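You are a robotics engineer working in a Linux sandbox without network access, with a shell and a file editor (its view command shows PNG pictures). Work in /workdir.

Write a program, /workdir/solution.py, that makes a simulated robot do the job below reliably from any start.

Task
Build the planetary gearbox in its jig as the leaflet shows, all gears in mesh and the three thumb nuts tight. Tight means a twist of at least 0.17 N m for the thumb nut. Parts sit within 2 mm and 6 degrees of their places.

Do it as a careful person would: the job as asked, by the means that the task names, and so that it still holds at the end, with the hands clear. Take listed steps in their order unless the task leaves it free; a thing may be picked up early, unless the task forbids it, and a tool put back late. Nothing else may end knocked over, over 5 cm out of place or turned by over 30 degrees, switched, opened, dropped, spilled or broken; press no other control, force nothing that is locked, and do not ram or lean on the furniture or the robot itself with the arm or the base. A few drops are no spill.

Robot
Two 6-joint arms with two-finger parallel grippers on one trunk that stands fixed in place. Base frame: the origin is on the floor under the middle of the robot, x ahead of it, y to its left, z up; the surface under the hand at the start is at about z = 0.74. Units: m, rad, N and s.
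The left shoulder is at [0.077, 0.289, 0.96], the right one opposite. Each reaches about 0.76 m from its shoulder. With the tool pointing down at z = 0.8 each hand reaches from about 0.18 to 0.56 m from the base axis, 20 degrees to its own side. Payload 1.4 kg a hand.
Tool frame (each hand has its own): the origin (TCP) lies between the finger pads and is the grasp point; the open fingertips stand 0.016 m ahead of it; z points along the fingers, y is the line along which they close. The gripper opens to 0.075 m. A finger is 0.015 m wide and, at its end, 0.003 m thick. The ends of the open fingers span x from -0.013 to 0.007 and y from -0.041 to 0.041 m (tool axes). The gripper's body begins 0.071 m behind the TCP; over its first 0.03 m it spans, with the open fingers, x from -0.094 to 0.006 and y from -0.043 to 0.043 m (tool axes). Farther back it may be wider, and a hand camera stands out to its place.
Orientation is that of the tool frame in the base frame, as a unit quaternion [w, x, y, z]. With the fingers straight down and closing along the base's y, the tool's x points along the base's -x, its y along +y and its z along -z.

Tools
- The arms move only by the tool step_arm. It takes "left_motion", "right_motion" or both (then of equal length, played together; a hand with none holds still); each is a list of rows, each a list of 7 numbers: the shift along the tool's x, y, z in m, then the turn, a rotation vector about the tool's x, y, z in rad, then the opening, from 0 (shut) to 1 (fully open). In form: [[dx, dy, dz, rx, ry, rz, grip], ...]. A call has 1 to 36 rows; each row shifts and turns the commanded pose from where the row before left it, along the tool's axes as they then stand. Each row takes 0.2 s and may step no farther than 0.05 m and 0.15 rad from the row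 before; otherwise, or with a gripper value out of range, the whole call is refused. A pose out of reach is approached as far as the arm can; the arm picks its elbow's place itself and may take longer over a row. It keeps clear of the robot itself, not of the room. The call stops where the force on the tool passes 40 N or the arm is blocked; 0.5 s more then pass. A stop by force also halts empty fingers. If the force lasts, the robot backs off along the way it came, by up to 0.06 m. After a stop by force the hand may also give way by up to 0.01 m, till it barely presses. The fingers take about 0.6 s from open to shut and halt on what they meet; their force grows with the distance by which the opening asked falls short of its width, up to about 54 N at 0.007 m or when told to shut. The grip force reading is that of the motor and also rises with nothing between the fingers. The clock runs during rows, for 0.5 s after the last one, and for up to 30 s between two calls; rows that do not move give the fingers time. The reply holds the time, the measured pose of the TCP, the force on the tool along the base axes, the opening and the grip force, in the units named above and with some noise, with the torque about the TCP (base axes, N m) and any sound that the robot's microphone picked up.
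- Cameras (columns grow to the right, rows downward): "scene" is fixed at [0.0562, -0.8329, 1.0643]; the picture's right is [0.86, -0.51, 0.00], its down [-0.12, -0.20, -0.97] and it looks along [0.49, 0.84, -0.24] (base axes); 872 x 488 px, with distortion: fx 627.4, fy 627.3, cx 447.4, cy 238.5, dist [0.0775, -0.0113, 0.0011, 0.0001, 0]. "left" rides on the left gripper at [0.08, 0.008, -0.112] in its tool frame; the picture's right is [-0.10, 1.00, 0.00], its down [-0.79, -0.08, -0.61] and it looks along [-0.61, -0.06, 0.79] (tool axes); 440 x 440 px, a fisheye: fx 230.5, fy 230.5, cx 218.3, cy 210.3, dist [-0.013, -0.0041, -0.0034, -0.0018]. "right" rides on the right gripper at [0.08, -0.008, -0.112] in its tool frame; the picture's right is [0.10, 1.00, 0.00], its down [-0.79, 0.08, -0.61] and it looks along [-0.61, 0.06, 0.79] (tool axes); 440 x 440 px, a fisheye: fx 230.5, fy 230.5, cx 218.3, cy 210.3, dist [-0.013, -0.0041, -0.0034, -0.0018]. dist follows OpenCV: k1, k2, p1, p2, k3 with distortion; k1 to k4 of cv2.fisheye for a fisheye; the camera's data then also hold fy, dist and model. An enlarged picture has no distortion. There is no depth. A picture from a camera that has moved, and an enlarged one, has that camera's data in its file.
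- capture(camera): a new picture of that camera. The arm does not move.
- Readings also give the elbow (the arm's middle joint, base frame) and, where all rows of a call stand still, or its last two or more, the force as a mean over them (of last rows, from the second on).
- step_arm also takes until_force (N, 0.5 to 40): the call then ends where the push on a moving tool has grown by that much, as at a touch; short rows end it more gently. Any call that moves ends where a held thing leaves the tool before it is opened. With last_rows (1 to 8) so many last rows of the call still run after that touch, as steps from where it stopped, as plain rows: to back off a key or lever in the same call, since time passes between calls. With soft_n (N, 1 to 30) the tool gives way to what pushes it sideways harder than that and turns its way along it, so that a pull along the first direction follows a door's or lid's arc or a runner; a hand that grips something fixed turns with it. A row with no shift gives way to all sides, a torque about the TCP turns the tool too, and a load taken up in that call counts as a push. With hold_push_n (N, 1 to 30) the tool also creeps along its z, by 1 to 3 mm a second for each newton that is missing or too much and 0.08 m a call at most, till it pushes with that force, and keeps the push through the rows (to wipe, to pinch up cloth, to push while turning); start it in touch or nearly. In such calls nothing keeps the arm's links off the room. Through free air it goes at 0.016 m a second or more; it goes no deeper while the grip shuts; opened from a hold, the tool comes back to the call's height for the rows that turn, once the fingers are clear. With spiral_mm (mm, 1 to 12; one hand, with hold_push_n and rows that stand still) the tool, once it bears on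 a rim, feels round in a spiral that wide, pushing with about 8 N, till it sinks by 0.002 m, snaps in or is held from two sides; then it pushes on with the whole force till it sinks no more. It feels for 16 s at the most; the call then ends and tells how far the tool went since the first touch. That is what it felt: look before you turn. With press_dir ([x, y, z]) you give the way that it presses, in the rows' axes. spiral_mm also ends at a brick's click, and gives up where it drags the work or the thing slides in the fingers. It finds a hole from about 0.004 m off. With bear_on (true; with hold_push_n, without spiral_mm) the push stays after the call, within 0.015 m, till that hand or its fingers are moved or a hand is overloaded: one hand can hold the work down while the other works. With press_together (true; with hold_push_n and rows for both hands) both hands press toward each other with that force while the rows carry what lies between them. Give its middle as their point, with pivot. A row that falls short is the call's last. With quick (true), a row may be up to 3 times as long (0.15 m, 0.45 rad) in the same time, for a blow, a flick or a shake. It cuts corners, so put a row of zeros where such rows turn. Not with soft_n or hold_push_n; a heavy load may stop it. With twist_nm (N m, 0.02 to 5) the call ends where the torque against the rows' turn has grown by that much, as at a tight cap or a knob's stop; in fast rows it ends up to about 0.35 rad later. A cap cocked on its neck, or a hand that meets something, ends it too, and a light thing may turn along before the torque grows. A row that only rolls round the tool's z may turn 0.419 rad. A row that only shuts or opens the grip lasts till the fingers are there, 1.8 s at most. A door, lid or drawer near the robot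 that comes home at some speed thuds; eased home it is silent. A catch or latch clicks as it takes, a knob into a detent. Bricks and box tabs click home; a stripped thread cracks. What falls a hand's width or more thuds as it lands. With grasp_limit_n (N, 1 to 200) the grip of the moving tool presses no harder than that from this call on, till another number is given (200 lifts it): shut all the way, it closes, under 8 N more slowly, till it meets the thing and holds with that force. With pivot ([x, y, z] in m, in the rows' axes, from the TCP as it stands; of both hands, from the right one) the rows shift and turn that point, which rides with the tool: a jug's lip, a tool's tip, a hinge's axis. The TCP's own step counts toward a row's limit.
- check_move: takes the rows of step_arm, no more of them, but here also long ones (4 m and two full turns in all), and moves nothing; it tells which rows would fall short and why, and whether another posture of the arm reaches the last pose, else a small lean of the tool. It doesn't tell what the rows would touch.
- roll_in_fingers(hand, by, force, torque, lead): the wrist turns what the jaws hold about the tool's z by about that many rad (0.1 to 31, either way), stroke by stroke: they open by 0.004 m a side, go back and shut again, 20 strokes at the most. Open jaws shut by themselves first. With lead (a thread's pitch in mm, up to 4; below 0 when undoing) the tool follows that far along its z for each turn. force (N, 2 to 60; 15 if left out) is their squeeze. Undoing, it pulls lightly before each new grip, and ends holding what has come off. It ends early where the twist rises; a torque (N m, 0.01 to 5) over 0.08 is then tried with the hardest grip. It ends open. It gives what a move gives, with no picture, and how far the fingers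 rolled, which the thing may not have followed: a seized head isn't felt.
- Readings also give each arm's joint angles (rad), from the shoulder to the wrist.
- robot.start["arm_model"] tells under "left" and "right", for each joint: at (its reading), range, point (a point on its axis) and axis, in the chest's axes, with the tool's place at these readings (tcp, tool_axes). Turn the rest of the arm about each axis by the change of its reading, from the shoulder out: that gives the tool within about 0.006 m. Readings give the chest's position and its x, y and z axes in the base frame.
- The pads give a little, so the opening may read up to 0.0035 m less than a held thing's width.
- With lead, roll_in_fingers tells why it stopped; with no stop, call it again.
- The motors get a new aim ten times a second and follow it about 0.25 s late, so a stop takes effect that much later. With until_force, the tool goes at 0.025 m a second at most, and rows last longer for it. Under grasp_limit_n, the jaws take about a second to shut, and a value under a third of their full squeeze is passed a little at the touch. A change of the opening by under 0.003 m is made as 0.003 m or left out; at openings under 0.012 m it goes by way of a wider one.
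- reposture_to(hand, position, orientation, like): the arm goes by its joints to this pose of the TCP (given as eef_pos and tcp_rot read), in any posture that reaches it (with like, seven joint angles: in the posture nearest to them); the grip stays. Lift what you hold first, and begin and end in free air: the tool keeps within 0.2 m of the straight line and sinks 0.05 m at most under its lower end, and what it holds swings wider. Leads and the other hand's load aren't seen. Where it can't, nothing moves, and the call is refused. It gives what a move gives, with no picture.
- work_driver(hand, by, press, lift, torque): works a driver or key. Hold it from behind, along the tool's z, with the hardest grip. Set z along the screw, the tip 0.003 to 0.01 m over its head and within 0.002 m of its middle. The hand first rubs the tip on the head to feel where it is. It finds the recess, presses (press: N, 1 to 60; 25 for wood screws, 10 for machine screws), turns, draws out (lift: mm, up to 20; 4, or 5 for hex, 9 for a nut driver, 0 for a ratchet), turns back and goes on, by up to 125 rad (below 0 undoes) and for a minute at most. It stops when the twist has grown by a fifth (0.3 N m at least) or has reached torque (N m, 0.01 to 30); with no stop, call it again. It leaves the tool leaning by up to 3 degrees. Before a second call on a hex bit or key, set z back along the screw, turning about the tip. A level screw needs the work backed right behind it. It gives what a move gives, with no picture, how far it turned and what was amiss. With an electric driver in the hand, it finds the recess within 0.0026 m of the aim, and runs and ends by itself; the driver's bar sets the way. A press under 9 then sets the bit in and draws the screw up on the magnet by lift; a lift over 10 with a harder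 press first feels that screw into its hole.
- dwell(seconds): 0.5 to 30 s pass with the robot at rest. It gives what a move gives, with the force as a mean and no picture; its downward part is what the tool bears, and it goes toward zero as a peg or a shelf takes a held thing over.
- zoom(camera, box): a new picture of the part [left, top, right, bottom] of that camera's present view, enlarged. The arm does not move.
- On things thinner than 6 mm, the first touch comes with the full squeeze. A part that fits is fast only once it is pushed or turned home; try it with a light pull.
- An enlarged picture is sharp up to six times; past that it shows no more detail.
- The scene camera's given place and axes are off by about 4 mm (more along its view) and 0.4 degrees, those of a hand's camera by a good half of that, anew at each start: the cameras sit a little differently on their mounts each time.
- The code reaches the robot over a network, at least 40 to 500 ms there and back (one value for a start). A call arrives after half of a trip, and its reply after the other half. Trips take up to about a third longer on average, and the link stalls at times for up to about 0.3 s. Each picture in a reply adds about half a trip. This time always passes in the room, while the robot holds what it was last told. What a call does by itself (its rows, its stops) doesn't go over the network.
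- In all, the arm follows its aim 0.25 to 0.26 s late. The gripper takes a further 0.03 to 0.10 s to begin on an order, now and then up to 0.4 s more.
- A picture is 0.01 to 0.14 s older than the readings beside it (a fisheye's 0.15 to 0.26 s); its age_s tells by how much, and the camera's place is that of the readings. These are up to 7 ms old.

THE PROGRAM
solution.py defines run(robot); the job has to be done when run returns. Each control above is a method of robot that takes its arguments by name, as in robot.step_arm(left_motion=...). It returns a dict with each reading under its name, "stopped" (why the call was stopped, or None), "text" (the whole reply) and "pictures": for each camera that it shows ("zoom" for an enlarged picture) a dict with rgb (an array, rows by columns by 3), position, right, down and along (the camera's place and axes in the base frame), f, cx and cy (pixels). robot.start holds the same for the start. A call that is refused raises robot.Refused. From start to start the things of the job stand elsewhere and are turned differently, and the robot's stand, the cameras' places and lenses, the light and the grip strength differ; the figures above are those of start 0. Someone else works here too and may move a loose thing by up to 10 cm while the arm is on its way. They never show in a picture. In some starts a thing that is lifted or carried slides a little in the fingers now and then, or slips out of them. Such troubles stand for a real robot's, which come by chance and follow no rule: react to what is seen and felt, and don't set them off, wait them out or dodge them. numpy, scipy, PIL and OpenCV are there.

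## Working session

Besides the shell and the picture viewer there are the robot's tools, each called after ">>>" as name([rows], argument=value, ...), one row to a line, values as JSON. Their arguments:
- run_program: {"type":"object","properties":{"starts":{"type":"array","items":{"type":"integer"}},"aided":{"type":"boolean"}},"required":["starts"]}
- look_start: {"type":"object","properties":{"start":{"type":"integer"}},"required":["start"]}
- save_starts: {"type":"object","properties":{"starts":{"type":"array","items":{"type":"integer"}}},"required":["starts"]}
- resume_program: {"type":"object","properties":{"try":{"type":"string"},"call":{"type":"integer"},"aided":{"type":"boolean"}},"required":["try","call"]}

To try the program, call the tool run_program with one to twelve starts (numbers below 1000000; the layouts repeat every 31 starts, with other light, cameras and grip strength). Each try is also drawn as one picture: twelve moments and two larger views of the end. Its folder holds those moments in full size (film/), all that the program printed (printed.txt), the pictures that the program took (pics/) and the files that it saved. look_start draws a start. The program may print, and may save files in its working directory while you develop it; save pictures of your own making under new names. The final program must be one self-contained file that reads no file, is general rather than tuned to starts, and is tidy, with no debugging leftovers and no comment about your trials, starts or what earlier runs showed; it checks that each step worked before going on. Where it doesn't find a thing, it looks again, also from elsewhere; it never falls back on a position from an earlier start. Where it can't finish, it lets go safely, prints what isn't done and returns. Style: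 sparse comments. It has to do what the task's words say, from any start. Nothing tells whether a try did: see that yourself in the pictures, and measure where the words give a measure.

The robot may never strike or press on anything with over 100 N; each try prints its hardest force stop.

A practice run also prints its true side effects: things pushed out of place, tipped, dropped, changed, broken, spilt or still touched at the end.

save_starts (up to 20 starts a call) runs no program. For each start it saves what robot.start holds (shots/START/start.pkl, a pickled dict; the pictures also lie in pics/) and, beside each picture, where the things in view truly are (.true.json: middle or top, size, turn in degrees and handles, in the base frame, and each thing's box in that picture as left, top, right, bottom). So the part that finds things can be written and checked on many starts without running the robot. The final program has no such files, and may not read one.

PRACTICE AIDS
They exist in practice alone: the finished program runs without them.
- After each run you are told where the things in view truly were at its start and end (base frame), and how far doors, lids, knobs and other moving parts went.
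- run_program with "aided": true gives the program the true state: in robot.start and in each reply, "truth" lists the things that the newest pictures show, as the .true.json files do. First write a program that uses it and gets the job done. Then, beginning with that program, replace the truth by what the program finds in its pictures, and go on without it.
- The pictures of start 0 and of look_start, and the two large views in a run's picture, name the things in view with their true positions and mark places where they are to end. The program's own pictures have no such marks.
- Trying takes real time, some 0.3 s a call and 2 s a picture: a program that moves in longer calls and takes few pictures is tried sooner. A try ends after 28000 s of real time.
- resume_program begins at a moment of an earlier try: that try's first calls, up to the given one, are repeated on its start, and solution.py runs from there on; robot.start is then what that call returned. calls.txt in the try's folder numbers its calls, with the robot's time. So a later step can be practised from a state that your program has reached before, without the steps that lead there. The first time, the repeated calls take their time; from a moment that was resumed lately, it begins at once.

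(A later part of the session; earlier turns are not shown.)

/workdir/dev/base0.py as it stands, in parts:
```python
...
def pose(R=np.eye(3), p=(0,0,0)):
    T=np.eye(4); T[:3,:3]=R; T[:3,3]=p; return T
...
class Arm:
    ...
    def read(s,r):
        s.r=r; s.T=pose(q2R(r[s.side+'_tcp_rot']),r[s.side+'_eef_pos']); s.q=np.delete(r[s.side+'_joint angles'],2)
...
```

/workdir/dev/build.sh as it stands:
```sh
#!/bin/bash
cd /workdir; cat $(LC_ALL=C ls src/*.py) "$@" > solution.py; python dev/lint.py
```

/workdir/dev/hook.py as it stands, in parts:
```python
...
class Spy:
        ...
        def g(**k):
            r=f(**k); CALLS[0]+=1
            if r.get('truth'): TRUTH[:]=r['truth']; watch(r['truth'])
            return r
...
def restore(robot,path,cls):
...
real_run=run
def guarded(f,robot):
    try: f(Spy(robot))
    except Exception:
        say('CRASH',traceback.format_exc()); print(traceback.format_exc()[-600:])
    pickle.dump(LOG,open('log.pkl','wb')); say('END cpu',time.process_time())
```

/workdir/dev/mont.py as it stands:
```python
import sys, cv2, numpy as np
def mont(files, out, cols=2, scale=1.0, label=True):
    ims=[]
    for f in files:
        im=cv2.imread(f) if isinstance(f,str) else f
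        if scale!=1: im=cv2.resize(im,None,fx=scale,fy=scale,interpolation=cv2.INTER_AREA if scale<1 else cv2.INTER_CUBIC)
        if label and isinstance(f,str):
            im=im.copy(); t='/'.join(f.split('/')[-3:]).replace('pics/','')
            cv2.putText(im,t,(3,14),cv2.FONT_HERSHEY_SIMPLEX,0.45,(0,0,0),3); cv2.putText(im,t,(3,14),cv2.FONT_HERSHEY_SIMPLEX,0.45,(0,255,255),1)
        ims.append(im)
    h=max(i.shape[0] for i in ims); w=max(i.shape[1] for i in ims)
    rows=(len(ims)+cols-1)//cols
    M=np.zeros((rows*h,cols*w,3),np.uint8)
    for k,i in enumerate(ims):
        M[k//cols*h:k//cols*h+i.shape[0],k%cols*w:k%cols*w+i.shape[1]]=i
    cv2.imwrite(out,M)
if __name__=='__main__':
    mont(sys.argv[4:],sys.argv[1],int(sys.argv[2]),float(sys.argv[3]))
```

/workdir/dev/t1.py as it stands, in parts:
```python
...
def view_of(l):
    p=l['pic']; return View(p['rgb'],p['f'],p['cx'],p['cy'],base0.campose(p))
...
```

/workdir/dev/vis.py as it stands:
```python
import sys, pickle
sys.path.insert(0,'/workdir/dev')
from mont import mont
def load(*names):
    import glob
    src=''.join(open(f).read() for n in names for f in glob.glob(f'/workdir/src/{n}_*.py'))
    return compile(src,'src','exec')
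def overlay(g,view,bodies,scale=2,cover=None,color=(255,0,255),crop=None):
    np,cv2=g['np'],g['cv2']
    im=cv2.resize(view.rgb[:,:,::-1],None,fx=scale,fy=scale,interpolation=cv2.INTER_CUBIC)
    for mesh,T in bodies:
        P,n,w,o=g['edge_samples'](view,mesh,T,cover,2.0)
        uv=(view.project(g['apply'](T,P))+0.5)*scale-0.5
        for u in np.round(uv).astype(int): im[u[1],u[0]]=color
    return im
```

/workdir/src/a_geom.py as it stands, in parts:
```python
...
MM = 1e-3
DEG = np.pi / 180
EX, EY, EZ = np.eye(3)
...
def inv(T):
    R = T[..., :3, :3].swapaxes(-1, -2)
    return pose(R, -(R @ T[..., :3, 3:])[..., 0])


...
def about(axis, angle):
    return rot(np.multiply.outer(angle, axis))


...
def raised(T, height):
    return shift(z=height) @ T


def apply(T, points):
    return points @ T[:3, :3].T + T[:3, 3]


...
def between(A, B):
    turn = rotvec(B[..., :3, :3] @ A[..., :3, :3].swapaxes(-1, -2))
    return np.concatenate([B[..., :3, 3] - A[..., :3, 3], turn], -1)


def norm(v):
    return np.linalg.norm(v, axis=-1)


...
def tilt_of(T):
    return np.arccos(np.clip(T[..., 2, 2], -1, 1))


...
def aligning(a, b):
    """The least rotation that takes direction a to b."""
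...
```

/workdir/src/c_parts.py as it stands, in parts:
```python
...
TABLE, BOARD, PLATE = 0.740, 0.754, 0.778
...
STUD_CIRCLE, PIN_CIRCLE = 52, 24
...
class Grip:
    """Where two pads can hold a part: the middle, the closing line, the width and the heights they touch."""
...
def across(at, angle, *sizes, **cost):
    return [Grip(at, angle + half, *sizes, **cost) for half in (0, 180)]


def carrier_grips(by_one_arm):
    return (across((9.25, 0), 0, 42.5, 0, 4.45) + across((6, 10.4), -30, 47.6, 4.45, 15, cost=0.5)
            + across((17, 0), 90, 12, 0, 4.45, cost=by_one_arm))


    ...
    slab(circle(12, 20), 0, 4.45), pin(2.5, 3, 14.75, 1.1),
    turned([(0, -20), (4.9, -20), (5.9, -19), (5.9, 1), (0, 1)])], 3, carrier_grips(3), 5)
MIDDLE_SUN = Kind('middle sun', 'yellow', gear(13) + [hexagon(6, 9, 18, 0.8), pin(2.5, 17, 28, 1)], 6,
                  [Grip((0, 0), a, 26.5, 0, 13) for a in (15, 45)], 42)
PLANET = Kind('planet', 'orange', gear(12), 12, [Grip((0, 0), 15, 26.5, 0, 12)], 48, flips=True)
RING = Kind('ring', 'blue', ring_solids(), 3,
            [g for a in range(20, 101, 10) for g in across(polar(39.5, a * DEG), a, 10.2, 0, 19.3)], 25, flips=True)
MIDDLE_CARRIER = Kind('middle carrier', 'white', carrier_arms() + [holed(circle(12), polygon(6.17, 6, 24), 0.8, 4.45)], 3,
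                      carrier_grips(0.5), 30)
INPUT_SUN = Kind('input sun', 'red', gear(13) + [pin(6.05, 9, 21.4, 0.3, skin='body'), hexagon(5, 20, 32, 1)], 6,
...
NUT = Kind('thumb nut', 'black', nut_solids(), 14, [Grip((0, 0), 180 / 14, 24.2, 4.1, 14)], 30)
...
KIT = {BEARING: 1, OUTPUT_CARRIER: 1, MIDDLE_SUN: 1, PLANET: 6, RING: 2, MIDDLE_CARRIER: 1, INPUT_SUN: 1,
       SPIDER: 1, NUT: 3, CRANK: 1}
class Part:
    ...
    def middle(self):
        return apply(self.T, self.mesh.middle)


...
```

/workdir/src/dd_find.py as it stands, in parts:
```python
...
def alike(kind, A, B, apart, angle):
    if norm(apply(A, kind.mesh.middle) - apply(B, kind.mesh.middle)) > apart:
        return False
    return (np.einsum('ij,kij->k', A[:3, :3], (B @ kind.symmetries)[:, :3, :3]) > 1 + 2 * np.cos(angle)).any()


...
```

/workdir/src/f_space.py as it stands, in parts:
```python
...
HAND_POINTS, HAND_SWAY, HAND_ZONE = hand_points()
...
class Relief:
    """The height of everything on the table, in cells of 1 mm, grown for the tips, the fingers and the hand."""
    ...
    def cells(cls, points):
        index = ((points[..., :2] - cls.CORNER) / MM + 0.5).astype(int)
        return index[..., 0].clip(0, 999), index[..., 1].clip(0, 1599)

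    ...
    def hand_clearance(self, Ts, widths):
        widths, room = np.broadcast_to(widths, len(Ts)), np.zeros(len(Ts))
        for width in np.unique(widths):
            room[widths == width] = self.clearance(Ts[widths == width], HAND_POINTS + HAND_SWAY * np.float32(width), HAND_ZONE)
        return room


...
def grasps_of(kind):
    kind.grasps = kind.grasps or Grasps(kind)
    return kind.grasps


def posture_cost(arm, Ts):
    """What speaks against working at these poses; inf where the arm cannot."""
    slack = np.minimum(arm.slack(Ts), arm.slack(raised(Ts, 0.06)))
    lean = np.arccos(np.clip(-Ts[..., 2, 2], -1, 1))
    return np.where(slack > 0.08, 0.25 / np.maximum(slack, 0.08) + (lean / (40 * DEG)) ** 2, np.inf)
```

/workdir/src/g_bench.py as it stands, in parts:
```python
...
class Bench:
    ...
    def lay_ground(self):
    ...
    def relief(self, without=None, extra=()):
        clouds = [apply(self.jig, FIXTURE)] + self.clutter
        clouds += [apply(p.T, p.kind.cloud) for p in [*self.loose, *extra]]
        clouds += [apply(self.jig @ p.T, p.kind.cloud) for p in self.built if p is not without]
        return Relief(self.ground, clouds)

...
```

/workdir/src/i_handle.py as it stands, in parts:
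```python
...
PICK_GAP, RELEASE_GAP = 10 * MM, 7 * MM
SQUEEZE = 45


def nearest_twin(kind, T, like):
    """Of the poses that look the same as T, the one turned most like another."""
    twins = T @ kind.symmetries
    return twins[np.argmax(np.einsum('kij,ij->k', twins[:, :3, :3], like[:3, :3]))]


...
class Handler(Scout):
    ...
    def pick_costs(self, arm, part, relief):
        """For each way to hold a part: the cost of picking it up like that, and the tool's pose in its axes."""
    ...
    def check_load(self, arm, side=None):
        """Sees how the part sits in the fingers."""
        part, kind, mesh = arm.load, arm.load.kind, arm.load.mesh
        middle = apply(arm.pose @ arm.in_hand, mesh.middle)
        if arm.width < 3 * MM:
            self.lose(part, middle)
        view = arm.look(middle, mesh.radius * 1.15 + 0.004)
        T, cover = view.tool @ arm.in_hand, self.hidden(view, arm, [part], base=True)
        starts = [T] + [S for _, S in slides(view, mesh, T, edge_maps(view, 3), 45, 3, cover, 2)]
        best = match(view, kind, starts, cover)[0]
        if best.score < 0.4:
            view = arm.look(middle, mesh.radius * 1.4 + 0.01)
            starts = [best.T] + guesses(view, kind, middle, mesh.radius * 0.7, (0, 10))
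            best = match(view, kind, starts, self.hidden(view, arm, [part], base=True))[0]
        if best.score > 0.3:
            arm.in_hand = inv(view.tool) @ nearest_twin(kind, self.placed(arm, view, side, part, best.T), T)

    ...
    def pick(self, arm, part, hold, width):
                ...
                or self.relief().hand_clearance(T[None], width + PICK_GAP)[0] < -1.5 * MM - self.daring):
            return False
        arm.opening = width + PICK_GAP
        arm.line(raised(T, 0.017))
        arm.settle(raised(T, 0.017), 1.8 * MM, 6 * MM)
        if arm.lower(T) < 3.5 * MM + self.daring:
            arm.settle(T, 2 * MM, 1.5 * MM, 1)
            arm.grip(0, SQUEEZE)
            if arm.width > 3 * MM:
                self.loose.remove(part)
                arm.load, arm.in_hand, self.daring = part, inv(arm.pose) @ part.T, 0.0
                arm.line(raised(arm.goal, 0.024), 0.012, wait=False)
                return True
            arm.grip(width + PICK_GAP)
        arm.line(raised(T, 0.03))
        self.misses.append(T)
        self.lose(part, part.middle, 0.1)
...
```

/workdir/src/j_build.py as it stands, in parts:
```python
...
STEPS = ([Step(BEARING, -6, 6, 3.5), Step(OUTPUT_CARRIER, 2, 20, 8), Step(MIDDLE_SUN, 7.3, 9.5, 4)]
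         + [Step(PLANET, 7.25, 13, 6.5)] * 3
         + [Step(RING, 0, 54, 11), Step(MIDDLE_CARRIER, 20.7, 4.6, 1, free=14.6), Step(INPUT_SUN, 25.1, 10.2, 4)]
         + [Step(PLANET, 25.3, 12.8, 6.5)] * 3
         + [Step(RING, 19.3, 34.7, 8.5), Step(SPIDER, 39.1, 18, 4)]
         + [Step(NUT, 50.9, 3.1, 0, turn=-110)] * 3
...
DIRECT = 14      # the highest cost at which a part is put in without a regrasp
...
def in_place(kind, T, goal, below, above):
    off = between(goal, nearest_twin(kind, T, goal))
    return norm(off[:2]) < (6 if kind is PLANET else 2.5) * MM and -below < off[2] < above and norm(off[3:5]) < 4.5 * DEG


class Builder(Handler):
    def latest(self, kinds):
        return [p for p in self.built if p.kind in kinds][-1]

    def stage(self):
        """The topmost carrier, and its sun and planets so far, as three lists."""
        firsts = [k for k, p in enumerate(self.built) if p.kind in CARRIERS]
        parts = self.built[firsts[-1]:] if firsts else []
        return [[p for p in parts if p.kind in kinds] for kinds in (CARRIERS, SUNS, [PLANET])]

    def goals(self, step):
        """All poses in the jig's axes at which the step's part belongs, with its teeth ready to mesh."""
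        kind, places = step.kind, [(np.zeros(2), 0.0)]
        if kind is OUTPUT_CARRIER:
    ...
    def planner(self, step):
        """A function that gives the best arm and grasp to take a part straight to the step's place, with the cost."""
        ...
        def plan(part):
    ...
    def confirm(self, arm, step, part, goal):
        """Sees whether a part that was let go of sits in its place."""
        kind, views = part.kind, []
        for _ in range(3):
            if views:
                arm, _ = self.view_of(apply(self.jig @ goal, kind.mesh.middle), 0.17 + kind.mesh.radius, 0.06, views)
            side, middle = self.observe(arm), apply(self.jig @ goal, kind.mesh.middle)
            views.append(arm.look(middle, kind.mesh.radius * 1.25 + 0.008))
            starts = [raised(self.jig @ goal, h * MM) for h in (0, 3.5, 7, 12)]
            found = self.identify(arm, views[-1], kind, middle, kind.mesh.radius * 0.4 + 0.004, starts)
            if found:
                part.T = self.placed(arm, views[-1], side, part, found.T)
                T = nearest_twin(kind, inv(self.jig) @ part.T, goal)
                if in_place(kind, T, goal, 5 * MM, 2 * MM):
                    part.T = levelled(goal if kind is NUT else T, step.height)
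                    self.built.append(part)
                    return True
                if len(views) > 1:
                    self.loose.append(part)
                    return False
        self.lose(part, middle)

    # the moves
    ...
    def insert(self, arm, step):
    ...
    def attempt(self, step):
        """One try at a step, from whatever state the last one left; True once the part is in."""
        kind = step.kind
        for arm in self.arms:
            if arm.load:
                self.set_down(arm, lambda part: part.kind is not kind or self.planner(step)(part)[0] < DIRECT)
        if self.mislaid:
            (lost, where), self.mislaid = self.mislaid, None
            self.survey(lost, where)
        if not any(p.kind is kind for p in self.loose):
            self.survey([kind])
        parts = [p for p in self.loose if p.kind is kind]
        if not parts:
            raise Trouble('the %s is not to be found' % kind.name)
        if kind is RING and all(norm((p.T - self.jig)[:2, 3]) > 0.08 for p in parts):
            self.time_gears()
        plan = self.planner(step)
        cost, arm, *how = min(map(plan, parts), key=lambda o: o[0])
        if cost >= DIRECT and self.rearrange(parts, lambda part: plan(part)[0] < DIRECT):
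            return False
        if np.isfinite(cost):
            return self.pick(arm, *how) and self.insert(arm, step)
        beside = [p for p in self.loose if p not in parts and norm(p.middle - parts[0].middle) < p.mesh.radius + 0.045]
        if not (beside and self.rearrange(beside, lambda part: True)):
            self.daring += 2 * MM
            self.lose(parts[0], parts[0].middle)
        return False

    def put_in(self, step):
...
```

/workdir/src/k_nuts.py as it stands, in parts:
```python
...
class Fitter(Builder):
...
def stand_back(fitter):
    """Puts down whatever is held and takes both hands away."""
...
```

View /workdir/dev/a.png

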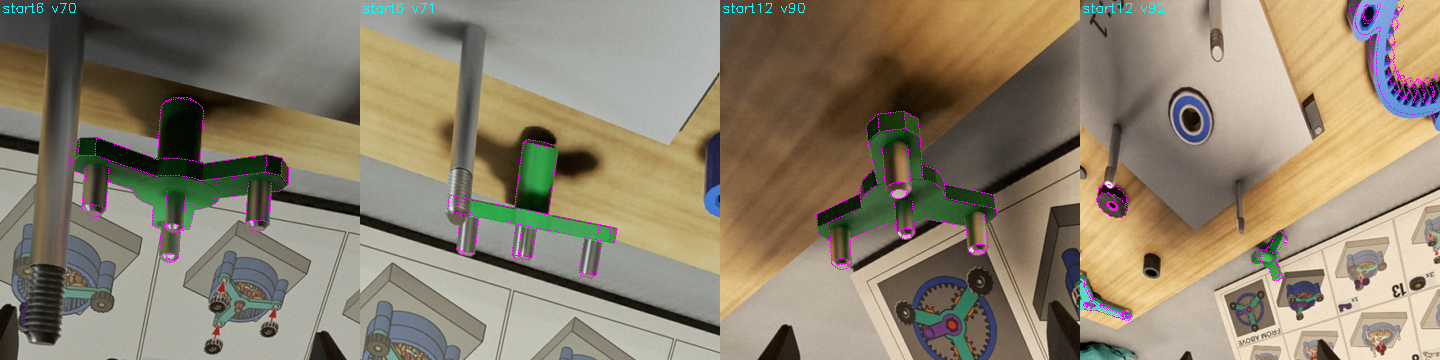

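```bash
cd /workdir; export OMP_NUM_THREADS=1; python - <<'EOF'
s=open('src/c_parts.py').read()
s=s.replace('''def carrier_grips(by_one_arm):
    return (across((9.25, 0), 0, 42.5, 0, 4.45) + across((6, 10.4), -30, 47.6, 4.45, 15, cost=0.5)
            + across((17, 0), 90, 12, 0, 4.45, cost=by_one_arm))
''','''def all_round(at, angles, *sizes, **cost):
    return [Grip(at, angle, *sizes, **cost) for angle in angles]


def carrier_grips(by_one_arm):
    return (across((9.25, 0), 0, 42.5, 0, 4.45) + across((6, 10.4), -30, 47.6, 4.45, 15, cost=5)
            + across((17, 0), 90, 12, 0, 4.45, cost=by_one_arm))
''')
s=s.replace('''(5.9, 1), (0, 1)])], 3, carrier_grips(3), 5)''','''(5.9, 1), (0, 1)])], 3,
    carrier_grips(3) + all_round((0, 0), range(0, 120, 20), 5, 4.45, 14)
    + all_round((0, 0), range(0, 120, 20), 11.8, -19, 0, cost=0.5), 50)''')
open('src/c_parts.py','w').write(s)
EOF
cat dev/truth.py | head -40; sed -n 1,40p dev/t35.py
```

```text
import json, glob
def truth(s):
    out=[]
    for c in ('scene','left','right'):
        for t in json.load(open(f'/workdir/shots/{s}/pics/000_{c}.true.json'))['things']:
            if not any(o['name']==t['name'] and o.get('centre')==t.get('centre') for o in out): out.append(t)
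    return out
if __name__=='__main__':
    for s in list(range(34))+[62,63,64]:
        T=truth(s)
        odd=[(t['name'],t['centre'],t['tilt']) for t in T if t['tilt']>2]
        low=[(t['name'],t['centre'][2]) for t in T if t['tilt']<=2 and t['foot_top_z'][0]<0.75]
        print(s,len(T),'TILT',odd,'LOW',low)
    print(set(t['name'] for s in range(31) for t in truth(s)))
import re,glob,numpy as np,collections
D=collections.defaultdict(list)
for f in sorted(glob.glob('runs/01[016]_*/trace.txt')):
    step=None
    for l in open(f):
        m=re.search(r'=== STEP (\d+)',l)
        if m: step=int(m[1])
        m=re.search(r'\] PLACED ([a-z ]+) \[(.*?)\] sight \[(.*?)\]',l)
        if m:
            o=np.array(m[2].split(),float); s=np.array(m[3].split(),float)/10
            k=m[1]+(' 1' if step<7 else ' 2')*(m[1] in('planet','ring'))
            D[k].append((o[:3],s))
for k,v in D.items():
    A=np.vstack([np.c_[[0,0,1],s] for o,s in v]); b=np.concatenate([o for o,s in v])
    x=np.linalg.lstsq(A,b,rcond=None)[0]; r=(b-A@x).reshape(-1,3)
    print('%-16s'%k,len(v),'dz %.2f along %.2f'%tuple(x),'resid',np.round(r.std(0),2),'mean sight z %.2f'%np.mean([s[2] for o,s in v]))
```

```bash
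cd /workdir; export OMP_NUM_THREADS=1; grep -h -A3 "PICK middle carrier" runs/01[0-6]_*/trace.txt | grep -E "PICK" | sed -E 's/^\[[^]]*\]//' | cut -c1-90 | sort | uniq -c | sort -rn | head -20; grep -h "PICK middle carrier" mock/a/trace.txt
cat > dev/feas.py <<'EOF'
# python dev/feas.py STATE kind n : feasibility of grasps for random resting poses
import sys,pickle,time; sys.path.insert(0,'/workdir/dev')
from vis import load
exec(load('a','b','c','d','dd','e','f','g','h','i','j','k'))
from scipy.spatial import ConvexHull
KINDS={k.name:k for k in KIT}
class R0:
    Refused=Exception
def bench(path):
    S=pickle.load(open('/workdir/runs/'+path,'rb')); r=R0(); r.start=S['start']; b=Fitter(r); b.jig=S['jig']; b.lay_ground(); b.clutter=S['clutter']
    b.loose=[Part(KINDS[n],T) for n,T in S['loose']]; b.built=[Part(KINDS[n],T) for n,T in S.get('built',[])]
    for k,a in enumerate(b.arms): a.errors,a.seat,a.given_mount,a.lens=S['arms'][k]
    return b
def stable(kind):
    P=kind.mesh.points; H=ConvexHull(P); c=kind.cloud.mean(0); out=[]
    for eq,tri in zip(H.equations,H.simplices):
        n=eq[:3]; foot=c-n*(n@c+eq[3]); A=P[tri]; w=np.linalg.lstsq(np.vstack([A.T,np.ones(3)*0.01]),np.r_[foot,0.01],rcond=None)[0]
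        if w.min()>-0.02:
            R=aligning(n,-EZ); t=round(tilt_of(pose(R))/DEG/6)
            if t not in [o[0] for o in out]: out.append((t,R))
    return [R for t,R in sorted(out,key=lambda o:o[0])]
if __name__=='__main__':
    b=bench(sys.argv[1]); kind=KINDS[sys.argv[2]]; step=next(s for s in STEPS[len(b.built):] if s.kind is kind); rng=np.random.default_rng(1)
    t=time.time(); g=grasps_of(kind); print(len(g.T),'grasps %.1fs'%(time.time()-t))
    part=[p for p in b.loose if p.kind is kind][0]; t=time.time(); plan=b.planner(step); r=plan(part); print('as it lies: %.1f'%r[0],r[1].name,'w',r[4],'lean %.0f'%(np.arccos(-(part.T@r[3])[2,2])/DEG),'%.1fs'%(time.time()-t))
    b.loose.remove(part); rel=b.relief(); u0,u1,v0,v1=map(float,sys.argv[4:8]) if len(sys.argv)>4 else (-0.2,0.15,-0.35,0.35)
    for R in stable(kind):
        res=[]
        while len(res)<int(sys.argv[3]):
            at=apply(b.jig,np.array([rng.uniform(u0,u1),rng.uniform(v0,v1),0])); RR=about(EZ,rng.uniform(0,7))@R
            T=pose(RR,at-RR@kind.mesh.middle); P=apply(T,kind.cloud); lift=(rel.heights[Relief.cells(P)]-P[:,2]).max(); T=raised(T,lift)
            if apply(T,kind.cloud)[:,2].min()>BOARD+0.001 or np.ptp(b.ground[Relief.cells(P)])>0.001: continue
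            p=Part(kind,T); c=plan(p)[0]; ar=b.relief(extra=[p]); a=min(b.pick_costs(arm,p,ar)[0].min() for arm in b.arms)
            res.append('%s'%('D' if c<DIRECT else 'd' if np.isfinite(c) else 'r' if np.isfinite(a) else 'X(%.0f,%.0f)'%tuple(apply(inv(b.jig),at)[:2]*1e3)))
        print('tilt %.0f'%(tilt_of(pose(R))/DEG),' '.join(res))
EOF
python dev/feas.py 020_start6/state_0.pkl "output carrier" 14 0.09 0.16 -0.15 0.1;  python dev/feas.py 020_start12/state_0.pkl "output carrier" 14 0.09 0.16 -0.15 0.1
```

```text
      1  PICK middle carrier right lean 35 in part 35 tilt 1 w 47.60 slack 1.13
      1  PICK middle carrier right lean 28 in part 28 tilt 0 w 47.60 slack 1.14
      1  PICK middle carrier right lean 20 in part 21 tilt 1 w 47.60 slack 1.04
      1  PICK middle carrier right lean 20 in part 14 tilt 23 w 47.60 slack 0.65
      1  PICK middle carrier right lean 14 in part 14 tilt 1 w 47.60 slack 0.99
[ 174.1 #253 r41] PICK middle carrier right lean 14 in part 14 tilt 1 w 47.60 slack 0.99
621 grasps 0.3s
as it lies: inf left w 0.0425 lean 142 0.2s
tilt 0 X(92,38) D X(94,10) X(100,55) X(105,10) D X(107,42) D D D D D D X(104,97)
tilt 38 D X(110,46) D D D D D X(105,-46) X(99,-53) D D D D D
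tilt 56 r X(105,45) X(102,-29) X(101,-40) D X(104,-31) r X(102,3) X(96,-98) X(108,-52) X(101,-81) X(97,-52) X(102,79) X(101,30)
tilt 90 X(110,91) X(97,-56) X(91,-109) X(105,-10) X(92,-108) X(96,-72) X(100,-44) X(113,86) X(102,56) X(102,-132) X(95,-128) X(117,-26) X(105,-62) X(107,-141)
tilt 108 r X(110,2) X(105,-0) X(105,-26) X(101,56) X(107,-76) X(99,-29) X(106,43) r X(112,35) X(95,68) r X(98,-39) r
tilt 135 X(100,-1) X(104,78) r X(98,34) X(93,-117) X(99,18) r X(92,-105) X(93,-123) X(104,12) X(103,-58) X(105,-68) X(111,-33) X(91,10)
tilt 135 X(117,70) X(100,-34) X(107,10) X(106,96) r X(106,-121) X(109,-137) X(115,62) X(107,73) r X(93,-92) X(93,-30) X(99,-57) X(98,-109)
tilt 180 X(108,71) r X(95,20) r r X(101,68) r r r r r r X(102,-26) r
621 grasps 0.3s
as it lies: 5.2 right w 0.005 lean 35 0.4s
tilt 0 D D D D D D D D D D D D D D
tilt 38 D D D X(116,-38) D D D D D X(110,46) D D D D
tilt 56 X(98,-60) D X(120,21) D D X(98,-34) X(109,-12) X(94,-54) D D D D D D
tilt 90 r X(104,-62) X(104,-31) r X(105,-69) X(118,-62) X(102,3) X(96,-98) X(108,-52) X(101,-81) r X(102,79) D X(110,91)
tilt 108 X(109,7) X(97,-56) r X(91,-109) X(105,-10) r X(96,-72) r X(100,-44) X(119,22) r X(102,56) r r
tilt 135 X(105,-62) r r X(116,-9) X(97,-19) X(110,2) X(105,-0) X(105,-26) X(101,56) X(107,-76) X(99,-29) X(106,43) X(112,30) X(112,35)
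tilt 135 r X(95,-115) r r X(100,-1) r r X(100,93) r X(108,91) X(105,-44) X(98,34) X(93,-117) r
tilt 180 r r r r r r r r r r r r r r
```

```bash
cd /workdir; export OMP_NUM_THREADS=1; python - <<'EOF'
s=open('src/c_parts.py').read()
s=s.replace('''def carrier_grips(by_one_arm):
    return (across((9.25, 0), 0, 42.5, 0, 4.45) + across((6, 10.4), -30, 47.6, 4.45, 15, cost=5)
            + across((17, 0), 90, 12, 0, 4.45, cost=by_one_arm))
''','''def carrier_grips(by_one_arm, by_two_pins):
    return (across((9.25, 0), 0, 42.5, 0, 4.45) + across((6, 10.4), -30, 47.6, 4.45, 15, cost=by_two_pins)
            + across((17, 0), 90, 12, 0, 4.45, cost=by_one_arm) + all_round((PIN_CIRCLE, 0), range(0, 360, 30), 6, 4.45, 15.4, cost=5))
''')
s=s.replace("carrier_grips(3) +","carrier_grips(3, 6) +").replace("carrier_grips(0.5)","carrier_grips(0.5, 0.5)")
open('src/c_parts.py','w').write(s)
s=open('src/i_handle.py').read()
s=s.replace("SQUEEZE = 45\n","SQUEEZE = 45\nEMPTY = 1.2 * MM      # the fingers hold nothing below this opening\n")
s=s.replace("arm.width < 3 * MM","arm.width < EMPTY").replace("arm.width > 3 * MM","arm.width > EMPTY")
open('src/i_handle.py','w').write(s)
s=open('src/j_build.py').read()
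s=s.replace("arm.width < 3 * MM","arm.width < EMPTY").replace("arm.width > 3 * MM","arm.width > EMPTY")
s=s.replace('''    off = between(goal, nearest_twin(kind, T, goal))
    return norm(off[:2]) < (6 if kind is PLANET else 2.5) * MM and -below < off[2] < above and norm(off[3:5]) < 4.5 * DEG
''','''    off = between(goal, nearest_twin(kind, T, goal))
    return norm(off[:2]) < (6 if kind is PLANET else 2.5) * MM and -below < off[2] < above and norm(off[3:5]) < 4.5 * DEG


def on_stud(T, goal):
    """A nut that may have taken the thread; lifting it would lift the gearbox."""
    off = apply(T, NUT.mesh.middle) - apply(goal, NUT.mesh.middle)
    return norm(off[:2]) < 5 * MM and -12 * MM < off[2] < 6 * MM and tilt_of(T) < 25 * DEG
''')
s=s.replace("if in_place(kind, T, goal, 5 * MM, 2 * MM):","if on_stud(T, goal) if kind is NUT else in_place(kind, T, goal, 5 * MM, 2 * MM):")
s=s.replace('''        if kind is RING and all(''','''        for part, goal in itertools.product(parts, self.goals(step)):
            if part not in self.misplaced and alike(kind, inv(self.jig) @ part.T, goal, 0.012, 25 * DEG):
                self.loose.remove(part)
                return self.confirm(self.view_of(part.middle, 0.17 + kind.mesh.radius, 0.06)[0], step, part, goal)
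        if kind is RING and all(''')
s=s.replace('''                    self.loose.append(part)
                    return False
''','''                    self.loose.append(part)
                    self.misplaced.append(part)
                    return False
''')
s=s.replace('''class Builder(Handler):
''','''class Builder(Handler):
    def __init__(self, robot):
        super().__init__(robot)
        self.misplaced = []

''')
open('src/j_build.py','w').write(s)
EOF
dev/build.sh dev/hook.py dev/exp9.py; python dev/feas.py 020_start6/state_0.pkl "output carrier" 14 0.09 0.16 -0.15 0.1;  python dev/feas.py 020_start12/state_0.pkl "output carrier" 14 0.09 0.16 -0.15 0.1; for f in runs/020*/state_0.pkl runs/016*/state_0.pkl; do echo $f $(python dev/feas.py ${f#runs/} "output carrier" 0 | grep lies); done; for s in 0 11 13 18; do grep -B3 -A1 WIGGLE runs/020_start$s/trace.txt | grep -E "lower|WIGG" | sed -E 's/^\[[^]]*\]//' | cut -c1-120; done
```

```text
1468 grasps 0.6s
as it lies: inf left w 0.0425 lean 142 0.5s
tilt 0 D D X(94,10) D D D X(107,42) D D D D D D D
tilt 38 D X(110,46) D D D D D X(105,-46) X(99,-53) D D D D D
tilt 56 D X(105,45) X(102,-29) X(101,-40) D X(104,-31) D X(102,3) X(96,-98) D X(101,-81) X(97,-52) X(102,79) X(101,30)
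tilt 90 X(110,91) X(97,-56) X(91,-109) X(105,-10) X(92,-108) X(96,-72) X(100,-44) X(113,86) X(102,56) X(102,-132) X(95,-128) X(117,-26) X(105,-62) d
tilt 108 r r X(105,-0) X(105,-26) X(101,56) X(107,-76) X(99,-29) X(106,43) r X(112,35) X(95,68) r X(98,-39) r
tilt 135 X(100,-1) X(104,78) r X(98,34) X(93,-117) X(99,18) r X(92,-105) X(93,-123) X(104,12) X(103,-58) X(105,-68) X(111,-33) X(91,10)
tilt 135 X(117,70) X(100,-34) X(107,10) X(106,96) r X(106,-121) X(109,-137) X(115,62) X(107,73) r X(93,-92) X(93,-30) X(99,-57) X(98,-109)
tilt 180 X(108,71) r X(95,20) r r X(101,68) r r r r r r X(102,-26) r
1468 grasps 0.5s
as it lies: 5.2 right w 0.005 lean 35 1.1s
tilt 0 D D D D D D D D D D D D D D
tilt 38 D D D d D D D D D D D D D D
tilt 56 X(98,-60) D X(120,21) D D X(98,-34) D D D D D D D D
tilt 90 d d X(104,-31) r d X(118,-62) X(102,3) X(96,-98) X(108,-52) D r X(102,79) D X(110,91)
tilt 108 X(109,7) X(97,-56) r X(91,-109) X(105,-10) r X(96,-72) r X(100,-44) X(119,22) r X(102,56) r r
tilt 135 X(105,-62) r r X(116,-9) X(97,-19) X(110,2) X(105,-0) X(105,-26) X(101,56) X(107,-76) X(99,-29) X(106,43) X(112,30) X(112,35)
tilt 135 r X(95,-115) r r X(100,-1) r r X(100,93) r X(108,91) X(105,-44) X(98,34) X(93,-117) r
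tilt 180 r r r r r r r r r r r r r r
runs/020_start0/state_0.pkl as it lies: 4.6 right w 0.005 lean 28 1.0s
runs/020_start1/state_0.pkl as it lies: 4.0 right w 0.005 lean 21 1.0s
runs/020_start11/state_0.pkl as it lies: 4.9 right w 0.005 lean 32 0.6s
runs/020_start12/state_0.pkl as it lies: 5.2 right w 0.005 lean 35 0.9s
runs/020_start13/state_0.pkl as it lies: 6.3 right w 0.005 lean 42 0.5s
runs/020_start14/state_0.pkl as it lies: 4.7 right w 0.005 lean 26 1.0s
runs/020_start16/state_0.pkl as it lies: 5.1 right w 0.005 lean 35 1.1s
runs/020_start18/state_0.pkl as it lies: 4.8 left w 0.005 lean 28 0.9s
runs/020_start21/state_0.pkl as it lies: 4.9 right w 0.005 lean 36 0.8s
runs/020_start4/state_0.pkl as it lies: 4.2 right w 0.005 lean 28 0.9s
runs/020_start6/state_0.pkl as it lies: inf left w 0.0425 lean 142 0.5s
runs/020_start7/state_0.pkl as it lies: 5.1 right w 0.005 lean 35 0.6s
runs/016_start2/state_0.pkl as it lies: 3.5 right w 0.005 lean 14 1.5s
runs/016_start24/state_0.pkl as it lies: inf left w 0.0425 lean 88 0.7s
runs/016_start5/state_0.pkl as it lies: 6.9 right w 0.005 lean 49 0.4s
runs/016_start8/state_0.pkl as it lies: 5.5 right w 0.005 lean 35 0.6s
runs/016_start9/state_0.pkl as it lies: inf left w 0.0425 lean 89 0.4s
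  lower [-0.2 0.3 11.8 0.1 0.0 -0.2] -> [0.1 0.1 10.2 0.2 0.0 -0.3] F [-1.6 -1.3 0.4]
  WIGGLE 1.50 [-0.7 1.0 -3.9 0.3 -0.1 0.2] F [-1.2 -0.9 0.4]
  lower [0.0 0.1 3.3 0.1 -0.1 -0.0] -> [-0.4 0.0 1.9 0.0 -0.4 0.0] F [1.6 -1.4 8.9]
  WIGGLE 1.50 [5.4 -0.3 0.4 -0.3 -2.2 0.9] F [4.2 -0.6 4.7]
  lower [-0.2 0.2 12.0 -0.2 0.1 0.1] -> [0.9 0.3 10.3 -0.0 -0.3 0.1] F [-2.0 -1.3 0.4]
  WIGGLE 1.50 [-0.2 0.0 -6.5 0.3 -0.4 1.0] F [-0.2 -0.6 -0.7]
  lower [-0.1 0.5 10.4 0.0 -0.0 -0.2] -> [7.9 3.2 8.6 1.5 -2.9 -0.6] F [-3.7 -1.1 8.1]
  WIGGLE 1.50 [-2.0 0.8 -3.3 0.3 -0.7 0.5] F [-0.5 -2.2 1.2]
  lower [-0.2 0.1 12.2 0.1 -0.0 0.2] -> [1.1 0.1 8.7 0.2 -0.2 0.1] F [-2.8 -0.6 1.1]
  WIGGLE 1.50 [-0.2 -1.0 -6.2 0.1 -0.4 1.0] F [2.3 0.6 -1.4]
  lower [0.3 -0.3 3.5 -0.2 0.2 0.1] -> [0.4 -0.2 3.0 -0.1 -0.1 -0.0] F [1.3 0.3 0.2]
  WIGGLE 1.50 [0.9 1.9 -2.7 0.7 -0.4 -0.3] F [-2.8 -1.8 1.3]
  lower [0.9 1.9 0.3 0.7 -0.4 -0.3] -> [0.9 1.9 0.7 0.4 -0.1 -0.3] F [-2.4 -2.5 0.3]
  lower [1.5 -0.2 12.9 -0.0 -0.0 -0.1] -> [0.8 -1.2 11.0 -0.3 0.0 -0.3] F [-0.4 0.3 2.0]
  WIGGLE 1.50 [-0.2 2.2 -5.0 -0.1 -0.5 0.2] F [-1.6 0.0 0.0]
  lower [0.1 0.5 8.8 -0.3 -0.3 -0.1] -> [0.4 1.0 8.5 -0.4 -0.3 -0.1] F [-1.0 0.7 0.2]
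  WIGGLE 1.50 [2.4 0.8 -1.0 0.0 -1.6 0.5] F [1.7 -1.6 7.8]
  lower [2.4 0.8 7.5 0.0 -1.6 0.5] -> [2.7 1.3 6.6 0.1 -1.4 0.5] F [-2.4 0.8 9.0]
  WIGGLE 1.50 [3.1 0.3 0.4 0.2 -1.5 0.7] F [0.6 -1.6 8.1]
  lower [3.1 0.3 7.0 0.2 -1.5 0.7] -> [3.5 0.7 6.9 0.1 -1.2 0.6] F [-2.6 0.8 7.3]
  lower [0.5 0.1 9.5 0.1 -0.3 0.0] -> [1.4 0.1 6.4 -0.1 -0.4 0.0] F [-1.1 0.0 1.6]
  WIGGLE 2.00 [-0.5 0.3 -7.1 -0.0 0.0 0.4] F [2.4 -1.1 -0.8]cat: dev/exp9.py: No such file or directory
```

```bash
cd /workdir; export OMP_NUM_THREADS=1; ls dev/exp*; cat > dev/exp9.py <<'EOF'
def main(robot):
    if 'MOCK_STATE' not in os.environ: return real_run(robot)
    b=restore(robot,'',Fitter)
    for step in STEPS[len(b.built):int(os.environ.get('UPTO',99))]: b.put_in(step)
    stand_back(b)
def run(robot): guarded(main,robot)
EOF
cat > dev/why.py <<'EOF'
import sys; sys.path.insert(0,'/workdir/dev')
from feas import *
for path in sys.argv[2:]:
    b=bench(path); kind=KINDS[sys.argv[1]]; rel=b.relief(); g=grasps_of(kind)
    for part in [p for p in b.loose if p.kind is kind]:
        print(path,'at',(apply(inv(b.jig),part.middle)*1e3).round(),'x %.3f'%part.middle[0],'tilt %.0f'%(tilt_of(part.T)/DEG))
        for arm in b.arms:
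            Ts=(part.T@kind.symmetries[:,None]@g.T); W=np.broadcast_to(g.width,Ts.shape[:2]).ravel(); C=np.broadcast_to(g.cost,Ts.shape[:2]).ravel(); Ts=Ts.reshape(-1,4,4)
            c=posture_cost(arm,Ts); ok=np.isfinite(c); Ts,W,c,C=Ts[ok],W[ok],c[ok],C[ok]
            if not len(Ts): continue
            room=rel.hand_clearance(Ts,W+PICK_GAP)
            for k in np.argsort(-room)[:3]:
                P=apply(Ts[k],HAND_POINTS+HAND_SWAY*(W[k]+PICK_GAP)); r=P[:,2]-rel.layers[(HAND_ZONE,*rel.cells(P))]; j=r.argmin(); bare=(P[:,2]-rel.heights[rel.cells(P)]).min()
                print('  ',arm.name,len(Ts),'w %.0f'%(W[k]*1e3),'cost %.1f %.1f'%(c[k],C[k]),'lean %.0f'%(np.arccos(-Ts[k][2,2])/DEG),'room %.1f bare %.1f'%(room[k]*1e3,bare*1e3),'zone',HAND_ZONE[j],(HAND_POINTS[j]*1e3).round(),'over',(apply(inv(b.jig),P[j])*1e3).round())
EOF
python dev/why.py "output carrier" 020_start6/state_0.pkl 016_start24/state_0.pkl 016_start9/state_0.pkl
```

```text
dev/exp1.py
dev/exp10.py
dev/exp2.py
dev/exp3.py
dev/exp4.py
dev/exp5.py
dev/exp6.py
dev/exp7.py
dev/exp8.py
020_start6/state_0.pkl at [127.  41.  -9.] x 0.708 tilt 3
   left 11 w 6 cost 4.2 7.7 lean 64 room -29.5 bare -17.1 zone 2 [ 102.   14. -106.] over [-28. 116. -36.]
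   left 11 w 6 cost 4.4 6.4 lean 64 room -30.6 bare -18.5 zone 2 [ 102.   14. -106.] over [-28. 116. -37.]
   left 11 w 6 cost 4.7 5.8 lean 64 room -33.1 bare -21.0 zone 2 [ 102.   14. -106.] over [-27. 116. -40.]
   right 142 w 6 cost 2.7 8.0 lean 57 room -10.9 bare 0.5 zone 2 [ 102.   14. -106.] over [-32. 116. -17.]
   right 142 w 6 cost 2.7 6.6 lean 57 room -12.4 bare -1.0 zone 2 [ 102.   14. -106.] over [-32. 116. -18.]
   right 142 w 6 cost 2.7 5.8 lean 57 room -14.9 bare -3.4 zone 2 [ 102.   14. -106.] over [-31. 116. -21.]
016_start24/state_0.pkl at [ 109. -127.   -5.] x 0.644 tilt 56
   left 5 w 12 cost 5.6 0.8 lean 90 room -93.2 bare -83.5 zone 2 [102. -14. -96.] over [ -29. -167.  -82.]
   left 5 w 12 cost 5.1 0.8 lean 82 room -99.0 bare -76.9 zone 2 [102.  -5. -96.] over [ -26. -163.  -88.]
   left 5 w 12 cost 6.4 0.8 lean 95 room -109.6 bare -102.3 zone 2 [ 102.   -5. -106.] over [ -26. -169.  -98.]
   right 17 w 12 cost 1.4 4.0 lean 42 room 2.4 bare 6.3 zone 0 [-1.  0. 15.] over [  98. -118.    4.]
   right 17 w 12 cost 1.1 4.0 lean 35 room 2.2 bare 6.5 zone 0 [-2. -0. 15.] over [ 104. -140.    4.]
   right 17 w 12 cost 1.3 4.0 lean 28 room 2.2 bare 5.6 zone 0 [-3.  0. 15.] over [  99. -118.    4.]
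016_start9/state_0.pkl at [ 108. -108.   -6.] x 0.695 tilt 55
   right 14 w 12 cost 2.2 4.0 lean 43 room 2.8 bare 7.7 zone 0 [ 1. -0. 15.] over [ 108. -122.    2.]
   right 14 w 12 cost 2.0 3.9 lean 50 room -4.3 bare 6.9 zone 2 [ 102.   14. -106.] over [ -30. -203.    4.]
   right 14 w 12 cost 2.3 3.9 lean 57 room -22.9 bare -5.8 zone 2 [ 102.   14. -106.] over [ -29. -202.  -14.]
```

```bash
cd /workdir; export OMP_NUM_THREADS=1; sed -i 's/            self.daring += 2 \* MM/            self.daring = min(self.daring + 2 * MM, 8 * MM)/' src/j_build.py
cat > dev/exp10.py <<'EOF'
del STEPS[17:]; del STEPS[2:14]
Fitter.screw=lambda self,nut: None
def run(robot): guarded(real_run,robot)
EOF
dev/build.sh dev/hook.py dev/exp10.py; grep -n "daring" solution.py | cut -c1-150
```

```text
1398:        self.mislaid, self.misses, self.daring = None, [], 0.0
1417:        cost[ok] += np.where(room > -self.daring, 1 / (1 + room.clip(0) / MM) - room.clip(max=0) / MM, np.inf)
1457:                or self.relief().hand_clearance(T[None], width + PICK_GAP)[0] < -1.5 * MM - self.daring):
1462:        if arm.lower(T) < 3.5 * MM + self.daring:
1467:                arm.load, arm.in_hand, self.daring = part, inv(arm.pose) @ part.T, 0.0
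1850:            self.daring = min(self.daring + 2 * MM, 8 * MM)
```

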